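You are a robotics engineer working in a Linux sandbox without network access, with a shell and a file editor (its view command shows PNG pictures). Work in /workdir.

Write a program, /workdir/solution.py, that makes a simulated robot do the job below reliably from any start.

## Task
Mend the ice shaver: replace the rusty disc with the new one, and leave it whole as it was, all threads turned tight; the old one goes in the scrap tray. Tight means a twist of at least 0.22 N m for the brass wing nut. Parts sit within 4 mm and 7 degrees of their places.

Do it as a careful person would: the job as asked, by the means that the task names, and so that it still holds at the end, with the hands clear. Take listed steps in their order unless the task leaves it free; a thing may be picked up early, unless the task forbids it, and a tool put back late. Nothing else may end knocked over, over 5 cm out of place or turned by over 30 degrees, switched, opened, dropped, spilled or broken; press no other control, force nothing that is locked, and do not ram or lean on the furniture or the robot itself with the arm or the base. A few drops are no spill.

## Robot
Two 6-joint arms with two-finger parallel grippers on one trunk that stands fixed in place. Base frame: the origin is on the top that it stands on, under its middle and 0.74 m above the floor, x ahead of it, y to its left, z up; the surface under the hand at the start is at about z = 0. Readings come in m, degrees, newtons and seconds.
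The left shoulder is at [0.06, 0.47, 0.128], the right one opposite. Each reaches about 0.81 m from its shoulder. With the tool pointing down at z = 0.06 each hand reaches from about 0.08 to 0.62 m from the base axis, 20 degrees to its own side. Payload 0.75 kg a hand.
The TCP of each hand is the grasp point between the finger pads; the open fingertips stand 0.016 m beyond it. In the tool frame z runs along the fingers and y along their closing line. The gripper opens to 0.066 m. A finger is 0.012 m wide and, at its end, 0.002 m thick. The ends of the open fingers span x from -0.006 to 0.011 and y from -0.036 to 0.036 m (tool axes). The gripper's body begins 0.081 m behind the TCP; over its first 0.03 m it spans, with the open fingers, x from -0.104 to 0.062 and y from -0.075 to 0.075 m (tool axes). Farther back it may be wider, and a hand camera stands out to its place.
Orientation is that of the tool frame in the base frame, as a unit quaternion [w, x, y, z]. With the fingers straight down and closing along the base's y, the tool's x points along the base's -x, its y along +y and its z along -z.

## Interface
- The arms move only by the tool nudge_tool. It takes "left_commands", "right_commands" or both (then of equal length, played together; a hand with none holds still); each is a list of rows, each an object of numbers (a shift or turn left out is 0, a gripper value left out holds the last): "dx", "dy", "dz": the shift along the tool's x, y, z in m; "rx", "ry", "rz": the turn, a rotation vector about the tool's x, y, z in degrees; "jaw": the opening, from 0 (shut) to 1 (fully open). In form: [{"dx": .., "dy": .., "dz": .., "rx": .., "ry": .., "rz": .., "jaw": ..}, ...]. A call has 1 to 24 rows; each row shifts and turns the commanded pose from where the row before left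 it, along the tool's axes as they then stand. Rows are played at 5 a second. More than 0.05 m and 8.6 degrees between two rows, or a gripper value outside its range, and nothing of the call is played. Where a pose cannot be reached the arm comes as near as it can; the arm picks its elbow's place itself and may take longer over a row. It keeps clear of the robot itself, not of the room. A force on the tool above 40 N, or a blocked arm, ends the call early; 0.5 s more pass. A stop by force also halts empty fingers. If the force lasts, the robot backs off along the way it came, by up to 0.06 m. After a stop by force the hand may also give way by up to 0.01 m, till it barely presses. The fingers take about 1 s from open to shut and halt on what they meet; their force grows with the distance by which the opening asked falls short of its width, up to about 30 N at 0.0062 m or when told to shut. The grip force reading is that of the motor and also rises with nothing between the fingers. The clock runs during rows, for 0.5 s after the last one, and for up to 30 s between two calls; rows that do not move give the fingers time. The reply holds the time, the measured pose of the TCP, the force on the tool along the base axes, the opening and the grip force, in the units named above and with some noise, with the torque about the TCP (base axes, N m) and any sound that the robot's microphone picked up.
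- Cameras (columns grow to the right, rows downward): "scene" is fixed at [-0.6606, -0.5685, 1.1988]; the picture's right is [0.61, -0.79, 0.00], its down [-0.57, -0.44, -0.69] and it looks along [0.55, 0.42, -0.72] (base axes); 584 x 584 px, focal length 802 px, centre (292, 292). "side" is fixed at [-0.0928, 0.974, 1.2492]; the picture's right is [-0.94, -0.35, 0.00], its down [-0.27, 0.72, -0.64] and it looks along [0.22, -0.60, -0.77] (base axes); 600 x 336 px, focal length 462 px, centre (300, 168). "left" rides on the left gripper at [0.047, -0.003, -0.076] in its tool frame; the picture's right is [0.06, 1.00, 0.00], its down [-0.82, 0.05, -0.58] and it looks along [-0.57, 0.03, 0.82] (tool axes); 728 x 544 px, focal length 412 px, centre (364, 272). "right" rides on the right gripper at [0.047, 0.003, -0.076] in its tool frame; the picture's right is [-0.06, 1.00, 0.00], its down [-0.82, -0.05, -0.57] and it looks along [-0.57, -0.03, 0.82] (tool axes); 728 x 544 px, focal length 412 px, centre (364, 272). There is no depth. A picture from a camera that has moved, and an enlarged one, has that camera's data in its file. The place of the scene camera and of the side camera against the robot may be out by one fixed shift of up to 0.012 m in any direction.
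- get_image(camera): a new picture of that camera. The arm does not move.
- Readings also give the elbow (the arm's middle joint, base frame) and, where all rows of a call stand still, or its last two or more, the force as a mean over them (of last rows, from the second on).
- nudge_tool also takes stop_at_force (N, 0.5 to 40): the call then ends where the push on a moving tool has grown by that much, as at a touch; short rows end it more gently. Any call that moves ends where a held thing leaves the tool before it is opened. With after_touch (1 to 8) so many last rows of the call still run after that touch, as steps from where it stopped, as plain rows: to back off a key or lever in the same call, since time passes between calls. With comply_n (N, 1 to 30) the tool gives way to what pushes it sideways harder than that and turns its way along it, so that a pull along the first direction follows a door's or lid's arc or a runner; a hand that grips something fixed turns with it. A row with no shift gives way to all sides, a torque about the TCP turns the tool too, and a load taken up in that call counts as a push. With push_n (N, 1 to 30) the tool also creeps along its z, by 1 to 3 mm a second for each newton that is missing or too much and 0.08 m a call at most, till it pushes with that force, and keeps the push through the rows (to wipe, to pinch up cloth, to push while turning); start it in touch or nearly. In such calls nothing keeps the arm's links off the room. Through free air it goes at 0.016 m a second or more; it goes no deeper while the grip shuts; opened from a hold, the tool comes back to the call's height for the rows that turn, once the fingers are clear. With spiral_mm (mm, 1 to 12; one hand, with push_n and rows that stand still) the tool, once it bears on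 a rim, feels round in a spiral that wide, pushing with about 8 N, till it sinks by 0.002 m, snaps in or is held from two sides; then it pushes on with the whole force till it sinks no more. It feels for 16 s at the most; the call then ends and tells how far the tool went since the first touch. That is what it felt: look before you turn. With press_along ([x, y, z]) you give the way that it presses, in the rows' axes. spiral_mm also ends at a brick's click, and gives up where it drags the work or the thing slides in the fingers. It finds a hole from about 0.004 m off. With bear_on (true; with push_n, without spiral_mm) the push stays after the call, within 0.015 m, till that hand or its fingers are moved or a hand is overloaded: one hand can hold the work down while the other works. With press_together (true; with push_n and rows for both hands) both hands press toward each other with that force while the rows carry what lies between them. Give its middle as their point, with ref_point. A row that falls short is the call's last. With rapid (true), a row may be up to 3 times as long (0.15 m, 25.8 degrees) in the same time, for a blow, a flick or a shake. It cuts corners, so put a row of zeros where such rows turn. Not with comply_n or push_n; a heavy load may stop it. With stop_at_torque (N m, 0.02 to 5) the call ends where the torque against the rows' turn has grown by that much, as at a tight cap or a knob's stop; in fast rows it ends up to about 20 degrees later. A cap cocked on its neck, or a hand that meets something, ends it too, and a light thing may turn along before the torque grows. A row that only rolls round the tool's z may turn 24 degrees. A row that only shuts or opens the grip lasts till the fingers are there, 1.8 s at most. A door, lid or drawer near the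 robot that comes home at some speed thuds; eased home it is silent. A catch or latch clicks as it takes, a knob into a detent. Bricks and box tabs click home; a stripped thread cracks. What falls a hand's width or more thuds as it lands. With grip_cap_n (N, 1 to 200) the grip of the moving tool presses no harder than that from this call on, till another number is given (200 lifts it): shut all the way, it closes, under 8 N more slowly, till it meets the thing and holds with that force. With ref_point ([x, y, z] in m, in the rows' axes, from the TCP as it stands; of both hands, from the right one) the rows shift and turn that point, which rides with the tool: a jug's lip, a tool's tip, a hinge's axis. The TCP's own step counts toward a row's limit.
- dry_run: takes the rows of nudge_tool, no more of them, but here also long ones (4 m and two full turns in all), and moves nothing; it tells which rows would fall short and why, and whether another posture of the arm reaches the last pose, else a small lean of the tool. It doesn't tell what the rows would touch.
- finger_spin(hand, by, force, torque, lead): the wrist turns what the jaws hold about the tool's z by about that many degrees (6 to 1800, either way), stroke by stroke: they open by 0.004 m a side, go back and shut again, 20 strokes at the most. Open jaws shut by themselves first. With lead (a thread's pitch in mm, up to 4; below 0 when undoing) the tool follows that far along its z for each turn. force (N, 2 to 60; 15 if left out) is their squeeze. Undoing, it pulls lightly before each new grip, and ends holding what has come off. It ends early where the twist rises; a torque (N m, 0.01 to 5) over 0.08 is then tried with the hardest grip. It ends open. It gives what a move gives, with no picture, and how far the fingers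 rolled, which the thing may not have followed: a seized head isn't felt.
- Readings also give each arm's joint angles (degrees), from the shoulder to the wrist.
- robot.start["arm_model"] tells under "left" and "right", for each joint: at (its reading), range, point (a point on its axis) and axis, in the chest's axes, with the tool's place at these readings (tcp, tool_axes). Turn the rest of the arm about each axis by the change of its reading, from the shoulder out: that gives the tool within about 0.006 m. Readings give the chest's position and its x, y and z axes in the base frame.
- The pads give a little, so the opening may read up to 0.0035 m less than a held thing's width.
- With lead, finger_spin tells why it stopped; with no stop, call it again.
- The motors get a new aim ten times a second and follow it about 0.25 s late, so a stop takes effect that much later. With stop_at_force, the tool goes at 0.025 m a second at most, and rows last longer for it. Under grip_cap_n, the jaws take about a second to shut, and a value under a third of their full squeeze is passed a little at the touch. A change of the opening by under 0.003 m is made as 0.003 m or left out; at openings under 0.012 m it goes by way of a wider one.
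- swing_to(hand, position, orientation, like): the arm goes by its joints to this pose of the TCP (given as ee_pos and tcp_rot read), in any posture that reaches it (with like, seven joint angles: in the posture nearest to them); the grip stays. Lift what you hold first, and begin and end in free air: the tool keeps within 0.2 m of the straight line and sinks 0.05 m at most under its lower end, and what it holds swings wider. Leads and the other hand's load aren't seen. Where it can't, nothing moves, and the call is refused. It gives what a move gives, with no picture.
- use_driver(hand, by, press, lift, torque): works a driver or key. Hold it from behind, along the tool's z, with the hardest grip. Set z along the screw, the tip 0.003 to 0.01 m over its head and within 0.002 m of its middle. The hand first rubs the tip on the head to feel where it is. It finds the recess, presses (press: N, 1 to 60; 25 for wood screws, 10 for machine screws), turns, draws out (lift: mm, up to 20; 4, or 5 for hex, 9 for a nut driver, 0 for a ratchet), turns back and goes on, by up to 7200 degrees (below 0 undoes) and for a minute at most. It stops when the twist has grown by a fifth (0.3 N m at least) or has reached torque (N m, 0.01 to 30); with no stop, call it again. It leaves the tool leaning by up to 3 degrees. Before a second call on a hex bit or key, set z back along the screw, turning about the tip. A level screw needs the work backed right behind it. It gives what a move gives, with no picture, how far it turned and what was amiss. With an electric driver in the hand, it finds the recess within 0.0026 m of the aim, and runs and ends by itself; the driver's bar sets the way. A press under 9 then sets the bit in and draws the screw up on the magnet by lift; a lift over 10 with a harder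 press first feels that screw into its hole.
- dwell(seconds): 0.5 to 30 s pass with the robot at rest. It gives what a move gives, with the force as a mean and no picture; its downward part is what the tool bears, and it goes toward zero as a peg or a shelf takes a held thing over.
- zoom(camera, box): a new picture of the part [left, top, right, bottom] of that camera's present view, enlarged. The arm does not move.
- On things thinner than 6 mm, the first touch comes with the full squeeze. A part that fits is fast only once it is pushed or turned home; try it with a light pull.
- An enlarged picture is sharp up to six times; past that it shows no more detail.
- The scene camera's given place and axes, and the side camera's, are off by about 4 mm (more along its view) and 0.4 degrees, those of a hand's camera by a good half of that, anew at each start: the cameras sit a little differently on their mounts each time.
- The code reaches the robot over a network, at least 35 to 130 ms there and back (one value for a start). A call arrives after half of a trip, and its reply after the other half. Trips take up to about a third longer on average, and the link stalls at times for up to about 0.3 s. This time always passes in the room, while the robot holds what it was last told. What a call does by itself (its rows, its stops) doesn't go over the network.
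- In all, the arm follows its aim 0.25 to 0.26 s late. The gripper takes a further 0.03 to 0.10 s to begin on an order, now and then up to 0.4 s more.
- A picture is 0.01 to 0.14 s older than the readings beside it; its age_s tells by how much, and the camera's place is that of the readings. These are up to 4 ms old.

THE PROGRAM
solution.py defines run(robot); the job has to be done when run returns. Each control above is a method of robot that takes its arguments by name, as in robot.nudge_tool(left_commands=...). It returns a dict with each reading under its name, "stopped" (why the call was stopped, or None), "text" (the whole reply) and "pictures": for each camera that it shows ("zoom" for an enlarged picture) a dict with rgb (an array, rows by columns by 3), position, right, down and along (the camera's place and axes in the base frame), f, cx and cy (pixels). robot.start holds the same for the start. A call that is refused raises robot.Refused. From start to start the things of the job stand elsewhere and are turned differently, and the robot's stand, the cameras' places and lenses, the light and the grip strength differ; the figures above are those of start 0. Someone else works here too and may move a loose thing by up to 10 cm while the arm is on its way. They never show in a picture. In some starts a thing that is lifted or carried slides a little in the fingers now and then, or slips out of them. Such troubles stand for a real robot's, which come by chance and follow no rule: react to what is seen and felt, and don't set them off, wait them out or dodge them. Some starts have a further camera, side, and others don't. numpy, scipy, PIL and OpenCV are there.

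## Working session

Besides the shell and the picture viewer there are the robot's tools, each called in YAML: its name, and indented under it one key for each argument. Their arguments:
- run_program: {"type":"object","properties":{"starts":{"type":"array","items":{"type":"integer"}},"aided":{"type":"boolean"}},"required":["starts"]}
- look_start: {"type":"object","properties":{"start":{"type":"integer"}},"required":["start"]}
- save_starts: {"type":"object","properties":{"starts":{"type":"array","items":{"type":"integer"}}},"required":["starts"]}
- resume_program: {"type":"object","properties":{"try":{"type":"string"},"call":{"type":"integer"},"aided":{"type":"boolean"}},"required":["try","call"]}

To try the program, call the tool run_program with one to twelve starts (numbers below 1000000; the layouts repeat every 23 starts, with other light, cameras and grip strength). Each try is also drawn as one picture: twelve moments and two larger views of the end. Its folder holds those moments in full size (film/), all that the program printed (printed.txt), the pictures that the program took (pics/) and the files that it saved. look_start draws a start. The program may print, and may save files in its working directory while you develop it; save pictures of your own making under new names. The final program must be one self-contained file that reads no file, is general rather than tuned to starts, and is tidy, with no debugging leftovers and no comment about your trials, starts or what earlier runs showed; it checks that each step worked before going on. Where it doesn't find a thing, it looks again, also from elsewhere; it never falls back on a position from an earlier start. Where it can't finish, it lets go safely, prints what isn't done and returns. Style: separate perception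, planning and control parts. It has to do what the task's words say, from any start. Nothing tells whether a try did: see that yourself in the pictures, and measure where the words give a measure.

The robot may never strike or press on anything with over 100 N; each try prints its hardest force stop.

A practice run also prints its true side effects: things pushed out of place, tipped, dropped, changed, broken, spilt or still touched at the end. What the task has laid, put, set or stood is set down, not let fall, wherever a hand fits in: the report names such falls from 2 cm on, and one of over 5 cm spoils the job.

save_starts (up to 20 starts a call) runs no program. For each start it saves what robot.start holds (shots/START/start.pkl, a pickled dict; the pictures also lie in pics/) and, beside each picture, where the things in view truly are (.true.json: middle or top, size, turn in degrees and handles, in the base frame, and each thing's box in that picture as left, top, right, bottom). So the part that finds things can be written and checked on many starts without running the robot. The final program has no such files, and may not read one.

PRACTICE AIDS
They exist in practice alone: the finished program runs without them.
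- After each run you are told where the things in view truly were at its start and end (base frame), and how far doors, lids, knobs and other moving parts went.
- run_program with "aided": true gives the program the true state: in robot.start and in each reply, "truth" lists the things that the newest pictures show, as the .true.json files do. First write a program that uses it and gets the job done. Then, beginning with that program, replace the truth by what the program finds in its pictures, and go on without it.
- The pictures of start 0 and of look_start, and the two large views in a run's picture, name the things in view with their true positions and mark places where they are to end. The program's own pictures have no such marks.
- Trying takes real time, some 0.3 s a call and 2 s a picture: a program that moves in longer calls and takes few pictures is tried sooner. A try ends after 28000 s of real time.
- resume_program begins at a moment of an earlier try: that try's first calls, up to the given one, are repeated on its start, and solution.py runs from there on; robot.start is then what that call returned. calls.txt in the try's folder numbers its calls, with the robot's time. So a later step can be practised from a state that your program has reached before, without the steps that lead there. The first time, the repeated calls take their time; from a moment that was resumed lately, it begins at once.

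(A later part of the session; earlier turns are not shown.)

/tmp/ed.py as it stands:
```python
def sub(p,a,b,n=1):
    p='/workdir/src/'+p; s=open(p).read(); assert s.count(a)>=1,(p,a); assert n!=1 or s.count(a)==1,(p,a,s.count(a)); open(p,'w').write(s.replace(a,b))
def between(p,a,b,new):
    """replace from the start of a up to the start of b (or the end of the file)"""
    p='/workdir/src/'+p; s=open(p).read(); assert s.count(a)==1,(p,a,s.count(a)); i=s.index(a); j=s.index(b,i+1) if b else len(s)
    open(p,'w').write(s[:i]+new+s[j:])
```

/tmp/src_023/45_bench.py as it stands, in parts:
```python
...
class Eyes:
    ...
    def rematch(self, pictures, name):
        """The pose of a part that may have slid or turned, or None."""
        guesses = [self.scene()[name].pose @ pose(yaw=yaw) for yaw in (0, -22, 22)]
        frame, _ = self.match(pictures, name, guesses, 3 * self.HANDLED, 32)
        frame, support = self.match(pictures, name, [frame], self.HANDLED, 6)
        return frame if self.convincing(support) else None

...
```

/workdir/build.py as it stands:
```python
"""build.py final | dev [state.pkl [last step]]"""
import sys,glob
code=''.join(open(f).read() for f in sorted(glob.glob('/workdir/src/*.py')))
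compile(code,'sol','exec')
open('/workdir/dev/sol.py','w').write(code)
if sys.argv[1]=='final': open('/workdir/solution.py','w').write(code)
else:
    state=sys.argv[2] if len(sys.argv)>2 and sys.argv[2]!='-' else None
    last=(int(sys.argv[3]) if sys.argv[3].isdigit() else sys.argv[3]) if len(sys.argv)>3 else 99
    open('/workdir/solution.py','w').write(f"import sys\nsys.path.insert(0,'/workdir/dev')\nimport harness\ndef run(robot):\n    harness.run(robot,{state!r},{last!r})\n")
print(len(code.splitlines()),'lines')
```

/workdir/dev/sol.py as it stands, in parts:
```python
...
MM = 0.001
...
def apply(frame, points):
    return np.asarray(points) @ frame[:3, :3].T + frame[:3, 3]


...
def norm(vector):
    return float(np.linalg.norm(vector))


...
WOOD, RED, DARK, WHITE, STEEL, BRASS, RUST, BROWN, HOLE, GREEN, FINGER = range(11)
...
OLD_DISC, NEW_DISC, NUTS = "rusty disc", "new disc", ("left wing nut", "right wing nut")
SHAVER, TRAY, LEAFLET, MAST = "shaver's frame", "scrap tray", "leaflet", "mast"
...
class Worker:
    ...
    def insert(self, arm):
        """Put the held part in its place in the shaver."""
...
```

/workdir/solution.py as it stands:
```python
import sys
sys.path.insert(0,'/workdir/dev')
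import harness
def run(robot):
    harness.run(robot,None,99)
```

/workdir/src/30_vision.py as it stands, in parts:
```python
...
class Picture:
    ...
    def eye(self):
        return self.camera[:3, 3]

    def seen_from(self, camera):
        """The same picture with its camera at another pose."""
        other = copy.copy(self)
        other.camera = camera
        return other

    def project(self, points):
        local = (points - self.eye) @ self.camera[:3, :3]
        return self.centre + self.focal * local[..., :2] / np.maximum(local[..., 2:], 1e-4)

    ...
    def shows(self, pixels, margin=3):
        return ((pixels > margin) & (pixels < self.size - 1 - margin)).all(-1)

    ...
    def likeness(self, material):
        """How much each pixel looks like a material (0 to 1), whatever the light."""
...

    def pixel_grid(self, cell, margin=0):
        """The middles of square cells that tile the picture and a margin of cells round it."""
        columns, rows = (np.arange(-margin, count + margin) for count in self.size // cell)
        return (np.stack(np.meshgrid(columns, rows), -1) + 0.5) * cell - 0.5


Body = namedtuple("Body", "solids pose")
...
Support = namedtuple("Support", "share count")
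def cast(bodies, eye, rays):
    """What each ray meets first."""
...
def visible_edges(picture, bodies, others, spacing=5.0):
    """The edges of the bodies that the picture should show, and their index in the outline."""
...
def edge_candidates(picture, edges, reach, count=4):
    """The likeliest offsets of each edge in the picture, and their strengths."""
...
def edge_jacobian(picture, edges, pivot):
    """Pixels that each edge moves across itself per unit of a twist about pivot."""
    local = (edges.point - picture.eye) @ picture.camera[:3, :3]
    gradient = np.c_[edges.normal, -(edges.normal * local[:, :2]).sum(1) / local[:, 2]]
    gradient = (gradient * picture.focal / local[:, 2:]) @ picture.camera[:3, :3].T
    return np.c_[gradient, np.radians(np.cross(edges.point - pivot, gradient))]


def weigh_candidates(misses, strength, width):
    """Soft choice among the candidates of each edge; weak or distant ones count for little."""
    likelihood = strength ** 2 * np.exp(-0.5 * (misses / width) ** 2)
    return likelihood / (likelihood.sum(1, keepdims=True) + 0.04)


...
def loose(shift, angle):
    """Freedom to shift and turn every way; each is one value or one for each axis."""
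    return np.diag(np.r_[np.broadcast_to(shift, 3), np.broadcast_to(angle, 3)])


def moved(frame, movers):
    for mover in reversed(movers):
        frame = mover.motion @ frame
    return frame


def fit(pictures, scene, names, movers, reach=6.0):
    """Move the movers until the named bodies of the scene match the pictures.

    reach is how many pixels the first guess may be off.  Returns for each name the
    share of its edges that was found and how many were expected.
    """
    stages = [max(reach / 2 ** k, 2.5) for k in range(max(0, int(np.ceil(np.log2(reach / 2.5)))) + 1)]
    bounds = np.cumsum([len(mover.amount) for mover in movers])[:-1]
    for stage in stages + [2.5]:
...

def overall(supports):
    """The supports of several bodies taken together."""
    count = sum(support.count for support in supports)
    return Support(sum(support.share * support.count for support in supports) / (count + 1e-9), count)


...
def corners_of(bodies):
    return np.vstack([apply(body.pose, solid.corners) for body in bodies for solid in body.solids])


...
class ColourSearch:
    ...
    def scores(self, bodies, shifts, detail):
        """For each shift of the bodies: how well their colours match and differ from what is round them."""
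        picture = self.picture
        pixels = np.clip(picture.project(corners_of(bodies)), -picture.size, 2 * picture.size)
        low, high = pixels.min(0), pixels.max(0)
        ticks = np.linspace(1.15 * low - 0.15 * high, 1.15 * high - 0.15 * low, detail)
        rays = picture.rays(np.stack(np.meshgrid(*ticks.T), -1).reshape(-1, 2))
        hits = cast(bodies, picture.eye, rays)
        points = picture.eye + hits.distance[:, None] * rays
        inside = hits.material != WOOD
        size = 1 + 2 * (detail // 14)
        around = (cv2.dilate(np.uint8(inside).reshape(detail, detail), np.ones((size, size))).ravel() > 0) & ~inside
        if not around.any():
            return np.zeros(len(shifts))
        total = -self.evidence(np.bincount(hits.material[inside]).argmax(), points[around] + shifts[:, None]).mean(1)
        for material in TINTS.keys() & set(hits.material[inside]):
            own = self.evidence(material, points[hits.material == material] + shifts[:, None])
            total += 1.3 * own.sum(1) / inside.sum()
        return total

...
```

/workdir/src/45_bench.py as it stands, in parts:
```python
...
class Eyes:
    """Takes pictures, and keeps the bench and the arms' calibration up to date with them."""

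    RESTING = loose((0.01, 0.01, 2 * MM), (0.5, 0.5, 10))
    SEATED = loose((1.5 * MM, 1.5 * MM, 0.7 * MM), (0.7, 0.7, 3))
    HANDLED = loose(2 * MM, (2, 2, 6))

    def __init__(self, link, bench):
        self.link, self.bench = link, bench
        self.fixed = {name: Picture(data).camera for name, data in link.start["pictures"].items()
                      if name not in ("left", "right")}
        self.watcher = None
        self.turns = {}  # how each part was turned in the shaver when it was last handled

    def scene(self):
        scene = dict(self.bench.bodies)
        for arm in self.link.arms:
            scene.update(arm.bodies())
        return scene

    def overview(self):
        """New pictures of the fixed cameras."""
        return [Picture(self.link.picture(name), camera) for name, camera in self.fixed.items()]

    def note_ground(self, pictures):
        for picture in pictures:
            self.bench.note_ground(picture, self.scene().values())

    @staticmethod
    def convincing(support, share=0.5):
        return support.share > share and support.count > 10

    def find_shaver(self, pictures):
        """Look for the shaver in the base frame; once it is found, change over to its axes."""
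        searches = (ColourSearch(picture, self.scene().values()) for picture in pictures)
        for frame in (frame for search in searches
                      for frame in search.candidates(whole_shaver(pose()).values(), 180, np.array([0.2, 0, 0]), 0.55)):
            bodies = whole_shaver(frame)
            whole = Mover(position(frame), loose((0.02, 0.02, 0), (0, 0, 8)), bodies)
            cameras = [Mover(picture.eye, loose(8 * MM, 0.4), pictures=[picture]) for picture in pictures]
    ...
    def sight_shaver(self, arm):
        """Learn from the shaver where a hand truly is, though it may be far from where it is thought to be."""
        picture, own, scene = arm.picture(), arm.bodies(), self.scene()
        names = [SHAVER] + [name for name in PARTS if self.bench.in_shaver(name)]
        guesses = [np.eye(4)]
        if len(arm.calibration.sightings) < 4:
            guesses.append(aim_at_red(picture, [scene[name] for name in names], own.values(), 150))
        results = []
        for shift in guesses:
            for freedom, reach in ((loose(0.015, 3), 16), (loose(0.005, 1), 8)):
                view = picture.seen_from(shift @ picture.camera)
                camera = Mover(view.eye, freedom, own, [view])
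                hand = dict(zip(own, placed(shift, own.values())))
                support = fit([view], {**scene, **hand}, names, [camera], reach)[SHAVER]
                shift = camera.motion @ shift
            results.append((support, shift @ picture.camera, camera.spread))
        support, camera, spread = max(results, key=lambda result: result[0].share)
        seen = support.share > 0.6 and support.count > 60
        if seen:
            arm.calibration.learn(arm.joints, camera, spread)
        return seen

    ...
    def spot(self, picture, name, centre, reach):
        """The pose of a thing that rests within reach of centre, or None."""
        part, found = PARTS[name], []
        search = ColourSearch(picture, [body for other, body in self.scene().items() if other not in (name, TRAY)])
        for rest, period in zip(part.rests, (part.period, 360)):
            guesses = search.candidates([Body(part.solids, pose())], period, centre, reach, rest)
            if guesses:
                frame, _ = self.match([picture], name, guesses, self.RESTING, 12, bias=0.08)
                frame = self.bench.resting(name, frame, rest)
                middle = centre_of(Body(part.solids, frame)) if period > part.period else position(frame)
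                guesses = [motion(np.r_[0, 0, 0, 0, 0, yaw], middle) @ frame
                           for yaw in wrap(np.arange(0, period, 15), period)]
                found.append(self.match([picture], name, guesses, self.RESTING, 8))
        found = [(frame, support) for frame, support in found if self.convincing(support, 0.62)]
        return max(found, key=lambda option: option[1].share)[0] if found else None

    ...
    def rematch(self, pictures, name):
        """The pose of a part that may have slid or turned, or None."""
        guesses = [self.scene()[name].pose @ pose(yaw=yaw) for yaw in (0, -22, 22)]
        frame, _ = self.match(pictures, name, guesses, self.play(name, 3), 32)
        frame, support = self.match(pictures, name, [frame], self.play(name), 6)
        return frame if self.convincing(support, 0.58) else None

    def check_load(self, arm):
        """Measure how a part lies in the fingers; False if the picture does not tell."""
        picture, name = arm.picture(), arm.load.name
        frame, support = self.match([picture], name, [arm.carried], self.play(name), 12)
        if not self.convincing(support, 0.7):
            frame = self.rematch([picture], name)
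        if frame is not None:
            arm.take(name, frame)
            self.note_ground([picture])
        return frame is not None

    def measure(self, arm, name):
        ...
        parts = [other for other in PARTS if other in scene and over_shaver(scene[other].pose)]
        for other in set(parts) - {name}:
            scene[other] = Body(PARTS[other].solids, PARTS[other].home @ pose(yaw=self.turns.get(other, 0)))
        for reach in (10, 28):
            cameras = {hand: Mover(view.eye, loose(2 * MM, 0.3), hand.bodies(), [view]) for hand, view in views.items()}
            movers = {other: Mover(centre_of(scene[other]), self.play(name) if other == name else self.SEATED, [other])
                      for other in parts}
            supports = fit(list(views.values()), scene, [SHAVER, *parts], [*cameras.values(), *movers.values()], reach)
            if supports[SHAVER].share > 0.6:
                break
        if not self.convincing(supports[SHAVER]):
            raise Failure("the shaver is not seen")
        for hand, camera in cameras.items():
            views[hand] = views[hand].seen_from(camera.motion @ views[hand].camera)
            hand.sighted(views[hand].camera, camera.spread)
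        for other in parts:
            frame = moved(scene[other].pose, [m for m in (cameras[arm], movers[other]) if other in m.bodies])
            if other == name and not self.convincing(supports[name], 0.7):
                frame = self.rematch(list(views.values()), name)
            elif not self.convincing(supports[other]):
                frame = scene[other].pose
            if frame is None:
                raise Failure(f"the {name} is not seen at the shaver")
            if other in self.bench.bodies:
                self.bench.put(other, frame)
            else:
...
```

```bash
cd /workdir && cat > /tmp/e1.py <<'E'
import sys; sys.path.insert(0,'/tmp')
from ed import *
sub('30_vision.py','''    def pixel_grid(self, cell, margin=0):''','''    def patch(self, points, detail):
        """A square grid of pixels that covers some points, with a margin."""
        pixels = np.clip(self.project(points), -self.size, 2 * self.size)
        low, high = pixels.min(0), pixels.max(0)
        ticks = np.linspace(1.15 * low - 0.15 * high, 1.15 * high - 0.15 * low, detail)
        return np.stack(np.meshgrid(*ticks.T), -1).reshape(-1, 2)

    def pixel_grid(self, cell, margin=0):''')
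sub('30_vision.py','''        pixels = np.clip(picture.project(corners_of(bodies)), -picture.size, 2 * picture.size)
        low, high = pixels.min(0), pixels.max(0)
        ticks = np.linspace(1.15 * low - 0.15 * high, 1.15 * high - 0.15 * low, detail)
        rays = picture.rays(np.stack(np.meshgrid(*ticks.T), -1).reshape(-1, 2))
''','''        rays = picture.rays(picture.patch(corners_of(bodies), detail))
''')
between('30_vision.py','def fit(pictures','def overall','''def brass_overlap(pictures, scene, name):
    """How far the brass in the pictures coincides with the drawing of a body (0 to 1)."""
    others = [body for other, body in scene.items() if other != name]
    both, either = 0.0, 1e-9
    for picture in pictures:
        pixels = picture.patch(corners_of([scene[name]]), 32)
        pixels = pixels[picture.shows(pixels)]
        own, rest = (cast(bodies, picture.eye, picture.rays(pixels)) for bodies in ([scene[name]], others))
        columns, rows = np.round(pixels).astype(int).T
        seen, drawn = picture.likeness(BRASS)[rows, columns], own.distance < rest.distance
        both += seen[drawn].sum()
        either += drawn.sum() + seen[~drawn & (rest.material != BRASS)].sum()
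    return both / either


def edge_equations(view, picture, scene, names, movers, reach):
    """For each edge in a moved view of a picture: how the movers shift it, and where it may be."""
    edges, _ = visible_edges(view, [scene[name] for name in names],
                             [body for name, body in scene.items() if name not in names])
    if not len(edges.point):
        return None
    blocks = []
    for mover in movers:
        sign = np.array([(name in mover.bodies) - (picture in mover.pictures) for name in names])
        jacobian = edge_jacobian(view, edges, apply(mover.motion, mover.pivot))
        blocks.append(sign[edges.owner, None] * (jacobian @ mover.freedom))
    leeway = np.hypot(1.1, 0.45 * MM * view.focal / np.linalg.norm(edges.point - view.eye, axis=1))
    return np.hstack(blocks), *edge_candidates(view, edges, reach), leeway, edges.weight, edges.owner


def fit(pictures, scene, names, movers, reach=6.0):
    """Move the movers until the named bodies of the scene match the pictures.

    reach is how many pixels the first guess may be off.  Returns for each name the
    share of its edges that was found and how many were expected.  Edges alone are
    too easily found for a small nut, so its colour has to bear them out.
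    """
    stages = [max(reach / 2 ** k, 2.5) for k in range(max(0, int(np.ceil(np.log2(reach / 2.5)))) + 1)]
    bounds = np.cumsum([len(mover.amount) for mover in movers])[:-1]
    for stage in stages + [2.5]:
        bodies = {name: Body(body.solids, moved(body.pose, [m for m in movers if name in m.bodies]))
                  for name, body in scene.items()}
        views = [picture.seen_from(moved(picture.camera, [m for m in movers if picture in m.pictures]))
                 for picture in pictures]
        rows = [edge_equations(*pair, bodies, names, movers, stage) for pair in zip(views, pictures)]
        if not any(rows):
            return {name: Support(0.0, 0.0) for name in names}
        jacobian, offsets, strength, leeway, weight, owner = map(np.concatenate, zip(*filter(None, rows)))
        amount = np.concatenate([mover.amount for mover in movers])
        change = np.zeros_like(amount)
        for width in np.geomspace(stage / 2, max(stage / 5, 0.6), 10):
            misses = offsets - (jacobian @ change)[:, None]
            shares = weigh_candidates(misses, strength, width) * weight[:, None] / (width + 1.5) ** 2
            information = jacobian.T @ (jacobian * shares.sum(1)[:, None]) + np.eye(len(amount))
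            change = np.linalg.solve(information, jacobian.T @ (shares * offsets).sum(1) - amount)
        covariance = np.linalg.inv(information)
        for mover, index in zip(movers, np.split(np.arange(len(amount)), bounds)):
            mover.amount = (amount + change)[index]
            mover.spread = mover.freedom @ covariance[np.ix_(index, index)] @ mover.freedom.T
    found = weight * (np.where(np.abs(misses) < leeway[:, None], strength, 0).max(1) > 0.25)
    supports = {}
    for index, name in enumerate(names):
        expected = weight[owner == index].sum()
        colour = min(1.0, brass_overlap(views, bodies, name) / 0.45) if name in NUTS else 1.0
        supports[name] = Support(colour * found[owner == index].sum() / (expected + 1e-9), expected)
    return supports


''')
sub('45_bench.py','''    @staticmethod
    def convincing(support, share=0.5):
        return support.share > share and support.count > 10
''','''    @staticmethod
    def convincing(support, share=0.62):
        return support.share > share and support.count > 10
''')
sub('45_bench.py','''seen = support.share > 0.6 and support.count > 60''','''seen = self.convincing(support) and support.count > 60''')
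sub('45_bench.py','''if self.convincing(support, 0.62)]''','''if self.convincing(support)]''')
sub('45_bench.py','''return frame if self.convincing(support, 0.58) else None''','''return frame if self.convincing(support) else None''')
sub('45_bench.py','''if not self.convincing(support, 0.7):''','''if not self.convincing(support, self.CERTAIN):''')
sub('45_bench.py','''not self.convincing(supports[name], 0.7)''','''not self.convincing(supports[name], self.CERTAIN)''')
sub('45_bench.py','''if supports[SHAVER].share > 0.6:''','''if self.convincing(supports[SHAVER], 0.7):''')
sub('45_bench.py','''    HANDLED = loose(2 * MM, (2, 2, 6))
''','''    HANDLED = loose(2 * MM, (2, 2, 6))
    CERTAIN = 0.78  # with this share of its edges found, no other pose of a part needs trying
''')
E
python3 /tmp/e1.py && python3 build.py dev && grep -h "find_shaver\|sight_fingers\|sight_shaver" runs/028_*/log.txt | awk '{print $3, $0}' | sed 's/.*\(find_shaver\|sight_fingers\|sight_shaver\)\(.*\)|/\1/' | awk '{a[$1]=a[$1]" "$(NF-1)} END{for(k in a) print k, substr(a[k],1,900)}'; grep -h "sight_fingers" runs/028_*/log.txt | sed 's/.*|//' | tr '\n' ';' | cut -c1-1500;  grep -h "find_shaver" runs/028_*/log.txt | sed 's/.*|//' | cut -c1-200 | head -12
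```

```text
2293 lines
sight_shaver  1.00/1 0.82/34 0.57/3 0.71/52 1.00/1 1.00/4 0.00/0 0.57/47 0.84/39 0.91/54 0.73/34 1.00/1 0.88/34 0.00/0 0.76/52 1.00/0 1.00/6 0.00/0 0.59/48 0.85/42 0.90/56 0.63/35 1.00/0 0.85/32 0.00/0 0.77/50 1.00/0 1.00/6 0.00/0 0.67/48 0.93/41 0.91/56 0.77/34 1.00/0 0.85/33 0.00/0 0.72/52 1.00/0 1.00/4 0.00/0 0.62/47 0.88/40 0.90/55 0.72/34 1.00/0 0.78/33 1.00/0 0.67/52 0.00/0 1.00/6 0.00/0 0.53/48 0.72/41 0.77/55 0.56/34 1.00/0 0.79/33 0.00/0 0.69/52 0.00/0 0.87/6 0.00/0 0.68/47 0.91/40 0.93/53 0.77/35 1.00/0 0.80/34 0.00/0 0.70/52 0.00/0 1.00/6 0.00/0 0.62/48 0.82/40 0.85/55 0.65/35 0.85/1 0.79/33 0.00/0 0.67/49 0.00/0 0.84/6 0.00/0 0.69/48 0.85/42 0.90/55 0.82/35 1.00/0 0.82/33 0.00/0 0.71/52 0.00/0 1.00/6 0.00/0 0.64/48 0.85/39 0.85/54 0.76/35 1.00/1 0.85/34 0.00/0 0.72/52 1.00/0 1.00/6 0.00/0 0.40/48 0.80/41 0.74/56 0.51/34 0.45/1 0.86/32 0.00/0 0.82/52 1.00/0 1.00/6 0.00/0 0.68/47 0.91/40 0.
find_shaver  0.85/163 0.86/143 0.90/189 0.91/181 0.92/128 0.94/141 0.93/177 0.88/145 0.94/124 0.91/167 0.94/163 0.92/144
sight_fingers  0.99/121 1.00/111 0.86/114 0.88/109 1.00/114 0.96/109 0.89/120 0.92/106 1.00/114 1.00/105 0.91/112 0.91/115 1.00/117 1.00/104 0.94/114 0.94/112 1.00/117 1.00/104 0.98/116 0.95/112 0.99/110 0.97/108 0.99/117 0.95/109 1.00/113 0.97/108 0.99/117 0.89/113 0.98/114 0.97/107 0.89/119 0.94/109 1.00/114 1.00/103 0.94/114 0.92/108 0.99/114 1.00/106 0.92/120 0.94/108 0.99/111 0.97/109 0.96/109 0.95/110 0.99/108 0.97/109 0.94/112 0.94/107
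 l-1 0.88/122 l1 0.99/121 0.1s; l-1 0.90/111 l1 1.00/111 0.1s; r-1 0.98/115 r1 0.86/114 0.1s; r-1 0.98/105 r1 0.88/109 0.1s; l-1 0.77/113 l1 1.00/114 0.1s; l-1 0.99/110 l1 0.96/109 0.1s; r-1 0.99/117 r1 0.89/120 0.1s; r-1 1.00/105 r1 0.92/106 0.1s; l-1 0.86/117 l1 1.00/114 0.1s; l-1 0.96/110 l1 1.00/105 0.1s; r-1 0.99/120 r1 0.91/112 0.1s; r-1 0.95/108 r1 0.91/115 0.1s; l-1 0.83/119 l1 1.00/117 0.1s; l-1 0.99/107 l1 1.00/104 0.1s; r-1 0.99/117 r1 0.94/114 0.1s; r-1 0.97/110 r1 0.94/112 0.1s; l-1 0.78/120 l1 1.00/117 0.1s; l-1 0.96/107 l1 1.00/104 0.1s; r-1 0.99/117 r1 0.98/116 0.1s; r-1 0.99/104 r1 0.95/112 0.1s; l-1 0.89/107 l1 0.99/110 0.1s; l-1 0.95/109 l1 0.97/108 0.1s; r-1 1.00/112 r1 0.99/117 0.1s; r-1 1.00/105 r1 0.95/109 0.1s; l-1 0.78/112 l1 1.00/113 0.1s; l-1 0.96/109 l1 0.97/108 0.1s; r-1 0.97/119 r1 0.99/117 0.1s; r-1 1.00/105 r1 0.89/113 0.1s; l-1 0.79/113 l1 0.98/114 0.1s; l-1 0.96/109 l1 0.97/107 0.1s; r-1 1.00/118 r1 0.89/119 0.1s; r-1 0.99/104 r1 0.94/109 0.1s; l-1 0.78/117 l1 1.00/114 0.1s; l-1 1.00/108 l1 1.00/103 0.1s; r-1 0.99/112 r1 0.94/114 0.1s; r-1 1.00/105 r1 0.92/108 0.1s; l-1 0.82/115 l1 0.99/114 0.1s; l-1 0.97/107 l1 1.00/106 0.1s; r-1 0.99/119 r1 0.92/120 0.1s; r-1 0.99/105 r1 0.94/108 0.1s; l-1 0.83/109 l1 0.99/111 0.1s; l-1 0.96/108 l1 0.97/109 0.1s; r-1 0.99/113 r1 0.96/109 0.1s; r-1 0.98/106 r1 0.95/110 0.1s; l-1 0.86/106 l1 0.99/108 0.1s; l-1 0.96/109 l1 0.97/109 0.1s; r-1 0.99/111 r1 0.94/112 0.1s; r-1 0.98/109 r1 0.94/107 0.1s;
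 frame 0.91/322 disc 0.86/7 drum 0.94/40 spind 0.94/10 bar 0.83/43 lnut 0.75/58 rnut 0.74/49 wheel 0.85/163 1.6s
 frame 0.87/251 disc 0.64/7 drum 0.92/38 spind 0.87/13 bar 0.87/32 lnut 0.80/56 rnut 0.75/51 wheel 0.86/143 1.5s
 frame 0.92/334 disc 1.00/10 drum 0.85/42 spind 1.00/11 bar 0.95/44 lnut 0.76/58 rnut 0.82/66 wheel 0.90/189 1.5s
 frame 0.92/323 disc 1.00/7 drum 0.87/40 spind 0.97/12 bar 0.86/43 lnut 0.82/52 rnut 0.78/55 wheel 0.91/181 1.6s
 frame 0.90/229 disc 0.75/5 drum 0.95/37 spind 1.00/9 bar 0.78/28 lnut 0.92/19 rnut 0.78/58 wheel 0.92/128 1.6s
 frame 0.90/216 disc 0.60/6 drum 0.91/36 spind 1.00/9 bar 0.77/25 lnut 0.82/34 rnut 0.81/41 wheel 0.94/141 1.6s
 frame 0.94/313 disc 0.67/10 drum 0.92/43 spind 1.00/10 bar 0.84/36 lnut 0.79/54 rnut 0.73/62 wheel 0.93/177 1.6s
 frame 0.89/301 disc 0.47/7 drum 0.80/44 spind 0.93/12 bar 0.91/36 lnut 0.75/53 rnut 0.74/56 wheel 0.88/145 1.6s
 frame 0.93/226 disc 0.70/8 drum 0.82/37 spind 1.00/9 bar 0.88/33 lnut 0.78/61 rnut 0.82/39 wheel 0.94/124 1.5s
 frame 0.91/304 disc 0.77/11 drum 0.91/43 spind 1.00/11 bar 0.94/45 lnut 0.77/54 rnut 0.83/50 wheel 0.91/167 1.7s
 frame 0.92/309 disc 0.71/6 drum 0.94/41 spind 0.85/12 bar 0.94/35 lnut 0.90/37 rnut 0.69/59 wheel 0.94/163 1.5s
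 frame 0.93/255 disc 0.64/6 drum 0.91/45 spind 0.97/10 bar 0.85/30 lnut 0.78/42 rnut 0.76/35 wheel 0.92/144 1.4s
```

```bash
cd /workdir && python3 build.py final && python3 dev/lint.py
```

```text
2293 lines
long lines: [269, 359, 388, 395, 882, 930, 1121, 1611]
```

run_program:
  starts: [200,201]

```text
start 200: the program ran to its end; ended at 1471 s after 1178 calls; force stops 0; side effects: none; picture: runs/029_start200/film.png
truly, at the start (base frame, m): new disc middle [0.222, 0.348, 0.009], turned 39.0 degrees; ice drum middle [0.13, 0.1, 0.112], turned -90.0 degrees; press spindle middle [0.13, 0.1, 0.146], turned -90.0 degrees; cross bar middle [0.13, 0.1, 0.163], turned -90.0 degrees; hand wheel middle [0.13, 0.099, 0.206], turned -90.0 degrees; brass wing nut middle [0.13, 0.178, 0.174], turned -90.0 degrees; brass wing nut middle [0.13, 0.022, 0.173], turned -90.0 degrees; rusty disc middle [0.13, 0.1, 0.091], turned -90.0 degrees; shave tray top [0.21, -0.27, 0.004], turned -90.0 degrees; shaver leaflet middle [0.472, 0.456, 0.133], turned -83.0 degrees; scrap tray middle [0.21, -0.27, 0.011], turned -90.0 degrees
truly, at the end (base frame, m): new disc middle [0.13, 0.1, 0.091], turned 90.0 degrees; ice drum middle [0.131, 0.099, 0.112], turned -90.0 degrees; press spindle middle [0.131, 0.1, 0.146], turned -90.0 degrees; cross bar middle [0.13, 0.1, 0.163], turned -90.0 degrees; hand wheel middle [0.13, 0.099, 0.206], turned -90.0 degrees; brass wing nut middle [0.13, 0.178, 0.174], turned -45.0 degrees; brass wing nut middle [0.13, 0.022, 0.174], turned -39.0 degrees; rusty disc middle [0.211, -0.269, 0.013], turned 90.0 degrees; shave tray top [0.21, -0.27, 0.004], turned -90.0 degrees; scrap tray middle [0.21, -0.27, 0.011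], turned -90.0 degrees; shaver leaflet middle [0.472, 0.456, 0.133], turned -83.0 degrees
find the shaver
calibrate the hands
look over the table
take off the hand wheel
take off the right wing nut
take off the left wing nut
take off the cross bar
take off the press spindle
take off the ice drum
take off the rusty disc
put the rusty disc in the scrap tray
fit the new disc
fit the ice drum
fit the press spindle
fit the cross bar
fit the left wing nut
fit the right wing nut
fit the hand wheel
check the shaver
Done.

start 201: the program ran to its end; ended at 1501 s after 1228 calls; force stops 0; side effects: none; picture: runs/029_start201/film.png
truly, at the start (base frame, m): new disc middle [0.036, 0.294, 0.009], turned 168.0 degrees; ice drum middle [0.13, 0.1, 0.112], turned -90.0 degrees; press spindle middle [0.13, 0.1, 0.146], turned -90.0 degrees; cross bar middle [0.13, 0.1, 0.163], turned -90.0 degrees; hand wheel middle [0.13, 0.099, 0.206], turned -90.0 degrees; brass wing nut middle [0.13, 0.178, 0.174], turned -90.0 degrees; brass wing nut middle [0.13, 0.022, 0.173], turned -90.0 degrees; shave tray top [0.21, -0.27, 0.004], turned -90.0 degrees; shaver leaflet middle [0.48, 0.389, 0.133], turned -78.0 degrees; scrap tray middle [0.21, -0.27, 0.011], turned -90.0 degrees
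truly, at the end (base frame, m): new disc middle [0.131, 0.099, 0.091], turned 90.0 degrees; ice drum middle [0.13, 0.099, 0.112], turned -90.0 degrees; press spindle middle [0.13, 0.099, 0.146], turned -90.0 degrees; cross bar middle [0.13, 0.099, 0.163], turned -90.0 degrees; hand wheel middle [0.13, 0.1, 0.206], turned -90.0 degrees; brass wing nut middle [0.13, 0.178, 0.174], turned -33.0 degrees; brass wing nut middle [0.13, 0.022, 0.174], turned -44.0 degrees; rusty disc middle [0.206, -0.267, 0.013], turned 1.0 degrees; shave tray top [0.21, -0.27, 0.004], turned -90.0 degrees; scrap tray middle [0.21, -0.27, 0.011], turned -90.0 degrees; shaver leaflet middle [0.48, 0.389, 0.133], turned -78.0 degrees
find the shaver
calibrate the hands
look over the table
take off the hand wheel
take off the right wing nut
take off the left wing nut
take off the cross bar
take off the press spindle
take off the ice drum
take off the rusty disc
put the rusty disc in the scrap tray
fit the new disc
fit the ice drum
fit the press spindle
fit the cross bar
fit the left wing nut
fit the right wing nut
fit the hand wheel
    the hand wheel is not where it was
check the shaver
Done.
```

```bash
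cd /workdir && ls exp; cat exp/drop.py; ls runs/028_*/dropped_*; for d in runs/028_*; do echo $d; grep -v "^  \[" $d/log.txt | grep -v "^==" | cut -c1-170 | head -8; done
```

```text
drop.py
e1.py
e2.py
e3.py
# practice experiment: let go of parts during take-off, and note where they come to rest
import re
start=int(re.search(r'start(\d+)',os.getcwd()).group(1)); rng=np.random.default_rng(start)
class D: target=None; origin=None; dist=0; done=False
_lift=sol.Worker.lift
def lift(s,arm,name):
    D.origin=position(arm.tool); return _lift(s,arm,name)
sol.Worker.lift=lift
_s=sol.Arm.send
def send(s,rows,aims,**k):
    if s.side=='left' and s.load and s.load.name==D.target and not D.done and D.origin is not None and len(aims)==len(rows):
        far=[norm(position(s.links(a)[0])-D.origin)>D.dist for a in aims]
        if any(far):
            i=far.index(True); rows=[dict(r) for r in rows[:i+2]]; rows[max(i-1,0)]['jaw']=min(1,(s.width+0.008)/OPENING); D.done=True
            _s(s,rows,aims[:i+2]); log('DROPPED',D.target,'%.0f'%(D.dist*1000),fmt(s.carried)); s.jaws(0)
            raise Stopped('dropped')
    return _s(s,rows,aims,**k)
sol.Arm.send=send
steps=job.steps(); order=[WHEEL,NUTS[1],NUTS[0],BAR,SPINDLE,DRUM,OLD_DISC]
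firsts=globals().get('FIRSTS',[0,0,1,3,4,5]); first=firsts[start%len(firsts)]
for i,(title,step) in enumerate(steps[:10]):
    pickle.dump((job,i,G.n,G.origin,job.link.start),open('state_%d.pkl'%i,'wb'))
    print('== %d %s (call %d)'%(i,title,G.n))
    D.target=order[i-3] if i-3>=first else None; D.done=False; D.origin=None
    D.dist=rng.uniform(.035,.12)
    try: step(); continue
    except Failure as e:
        if not D.done: print('failed',e); break
    name=D.target; D.target=None; at=job.left.carried
    job.link.robot.dwell(seconds=1.5); job.back_off(); job.worker.travel(job.left,VIEWS['left'][0]); ts=[]
    for cam in ('left','right','scene'):
        job.link.picture(cam); ts+=[t for t in G.truth if t['name']==TN.get(name,name)]
    ts.sort(key=lambda t:norm((np.array(t['centre'])-G.origin-position(at))[:2])+(1 if name in NUTS and abs(t['centre'][2]-.174)<.002 else 0))
    pickle.dump((job,i,G.n,G.origin,job.link.start),open('dropped_%d.pkl'%i,'wb'))
    if not ts: print('DROP',name,fmt(at),'unseen'); break
    t=ts[0]; c=(np.array(t['centre'])-G.origin)*1000
    print('DROP %s d%.0f from %s -> %s tilt %d yaw %d (call %d)'%(name,D.dist*1000,fmt(at),c,t['tilt'],wrap(t['yaw']+90),G.n))
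    if c[2]>62 and norm(c[:2])<120:
        if t['tilt']>5 or not job.attempt(step): break
    else:
        job.bench.bodies.pop(name,None); job.bench.unsure.discard(name)
        if t['tilt']<5: job.bench.put(name,pose(c/1000*[1,1,0],yaw=t['yaw']+90))
        else: job.bench.bodies['junk%d'%i]=Body([lathe(25 if name in NUTS else 70,0,2*c[2],DARK,trust=0)],pose(c/1000*[1,1,0]))
runs/028_start102/dropped_3.pkl
runs/028_start103/dropped_3.pkl
runs/028_start103/dropped_4.pkl
runs/028_start103/dropped_5.pkl
runs/028_start103/dropped_6.pkl
runs/028_start103/dropped_7.pkl
runs/028_start103/dropped_8.pkl
runs/028_start103/dropped_9.pkl
runs/028_start104/dropped_4.pkl
runs/028_start104/dropped_5.pkl
runs/028_start104/dropped_6.pkl
runs/028_start104/dropped_7.pkl
runs/028_start105/dropped_6.pkl
runs/028_start105/dropped_7.pkl
runs/028_start105/dropped_8.pkl
runs/028_start105/dropped_9.pkl
runs/028_start108/dropped_3.pkl
runs/028_start108/dropped_4.pkl
runs/028_start108/dropped_5.pkl
runs/028_start108/dropped_6.pkl
runs/028_start108/dropped_7.pkl
runs/028_start108/dropped_8.pkl
runs/028_start109/dropped_3.pkl
runs/028_start102
DROP hand wheel d60 from (50.4 20.1 224.2 y0.2 t1.3) -> [ 42.0  -4.0 158.0] tilt 114 yaw -12 (call 108)
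runs/028_start103
DROP hand wheel d108 from (-95.0 68.2 160.9 y-0.1 t1.1) -> [-141.0  196.0   21.0] tilt 0 yaw -157 (call 113)
DROP right wing nut d108 from (110.9 -77.7 182.5 y113.4 t0.6) -> [284.0 -91.0   7.0] tilt 118 yaw -90 (call 228)
DROP left wing nut d44 from (40.1 104.6 148.5 y74.0 t0.7) -> [  23.0  171.0    8.0] tilt 90 yaw 138 (call 322)
DROP cross bar d60 from (-1.0 3.3 202.8 y0.0 t0.2) -> [   0.0    0.0  163.0] tilt 0 yaw 0 (call 351)
DROP press spindle d91 from (49.3 36.7 169.8 y-3.3 t0.4) -> [ -3.0  -2.0 146.0] tilt 0 yaw -5 (call 408)
DROP ice drum d95 from (85.0 52.7 128.0 y2.8 t3.9) -> [ 143.0   57.0   26.0] tilt 180 yaw 69 (call 474)
DROP rusty disc d72 from (0.8 -1.2 179.1 y-0.4 t1.0) -> [  0.0   0.0  91.0] tilt 0 yaw 1 (call 506)
runs/028_start104
DROP right wing nut d67 from (92.5 -82.2 181.0 y113.7 t1.2) -> [ 43.0 -83.0  20.0] tilt 0 yaw 112 (call 216)
DROP left wing nut d99 from (-90.4 98.3 123.7 y30.4 t0.4) -> [-79.0  94.0  12.0] tilt 0 yaw 40 (call 310)
DROP cross bar d97 from (96.5 77.8 161.1 y23.3 t0.9) -> [ 116.0   91.0   13.0] tilt 180 yaw 61 (call 340)
DROP press spindle d70 from (0.4 -1.0 164.7 y2.1 t0.3) -> [   1.0   14.0  146.0] tilt 13 yaw -1 (call 369)
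runs/028_start105
DROP cross bar d110 from (99.9 74.8 161.4 y10.7 t0.8) -> [ 154.0   53.0   14.0] tilt 177 yaw 2 (call 391)
DROP press spindle d81 from (-32.5 28.2 186.5 y0.5 t0.3) -> [ -2.0  -1.0 146.0] tilt 0 yaw 7 (call 419)
DROP ice drum d87 from (-0.6 1.5 177.5 y-0.3 t0.6) -> [   1.0    0.0  112.0] tilt 0 yaw 2 (call 479)
DROP rusty disc d59 from (0.8 -0.3 176.9 y-0.5 t0.2) -> [  0.0   0.0  91.0] tilt 0 yaw 1 (call 545)
    out of reach
runs/028_start106
failed the right wing nut is not seen at the shaver
runs/028_start107
failed stopped in row 5 (left hand): the held thing left the tool; the commanded pose is now the measured one
runs/028_start108
DROP hand wheel d65 from (74.7 25.2 200.4 y0.2 t0.9) -> [ 345.0   92.0    8.0] tilt 160 yaw -166 (call 111)
DROP right wing nut d55 from (89.9 -83.1 184.5 y112.3 t1.1) -> [ -14.0 -323.0    8.0] tilt 90 yaw 175 (call 209)
DROP left wing nut d41 from (-42.2 77.8 179.6 y82.8 t1.3) -> [-440.0   62.0 -728.0] tilt 0 yaw -162 (call 309)
DROP cross bar d76 from (-1.6 0.0 229.0 y-0.5 t0.1) -> [   0.0    0.0  163.0] tilt 0 yaw 0 (call 340)
DROP press spindle d111 from (-31.1 27.0 187.6 y-6.2 t0.7) -> [   2.0    0.0  146.0] tilt 0 yaw -25 (call 402)
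DROP ice drum d73 from (16.9 6.0 175.0 y0.0 t2.2) -> [  6.0 -10.0 118.0] tilt 8 yaw -7 (call 466)
runs/028_start109
DROP hand wheel d63 from (55.5 17.5 224.8 y-0.2 t1.5) -> [  38.0    1.0  159.0] tilt 107 yaw -2 (call 107)
runs/028_start110
failed stopped in row 4 (left hand): the held thing left the tool; the commanded pose is now the measured one
runs/028_start111
failed the right wing nut is not seen at the shaver
runs/028_start112
failed stopped in row 11 (left hand): the held thing left the tool; the commanded pose is now the measured one
runs/028_start113
failed stopped in row 10 (left hand): the held thing left the tool; the commanded pose is now the measured one
```

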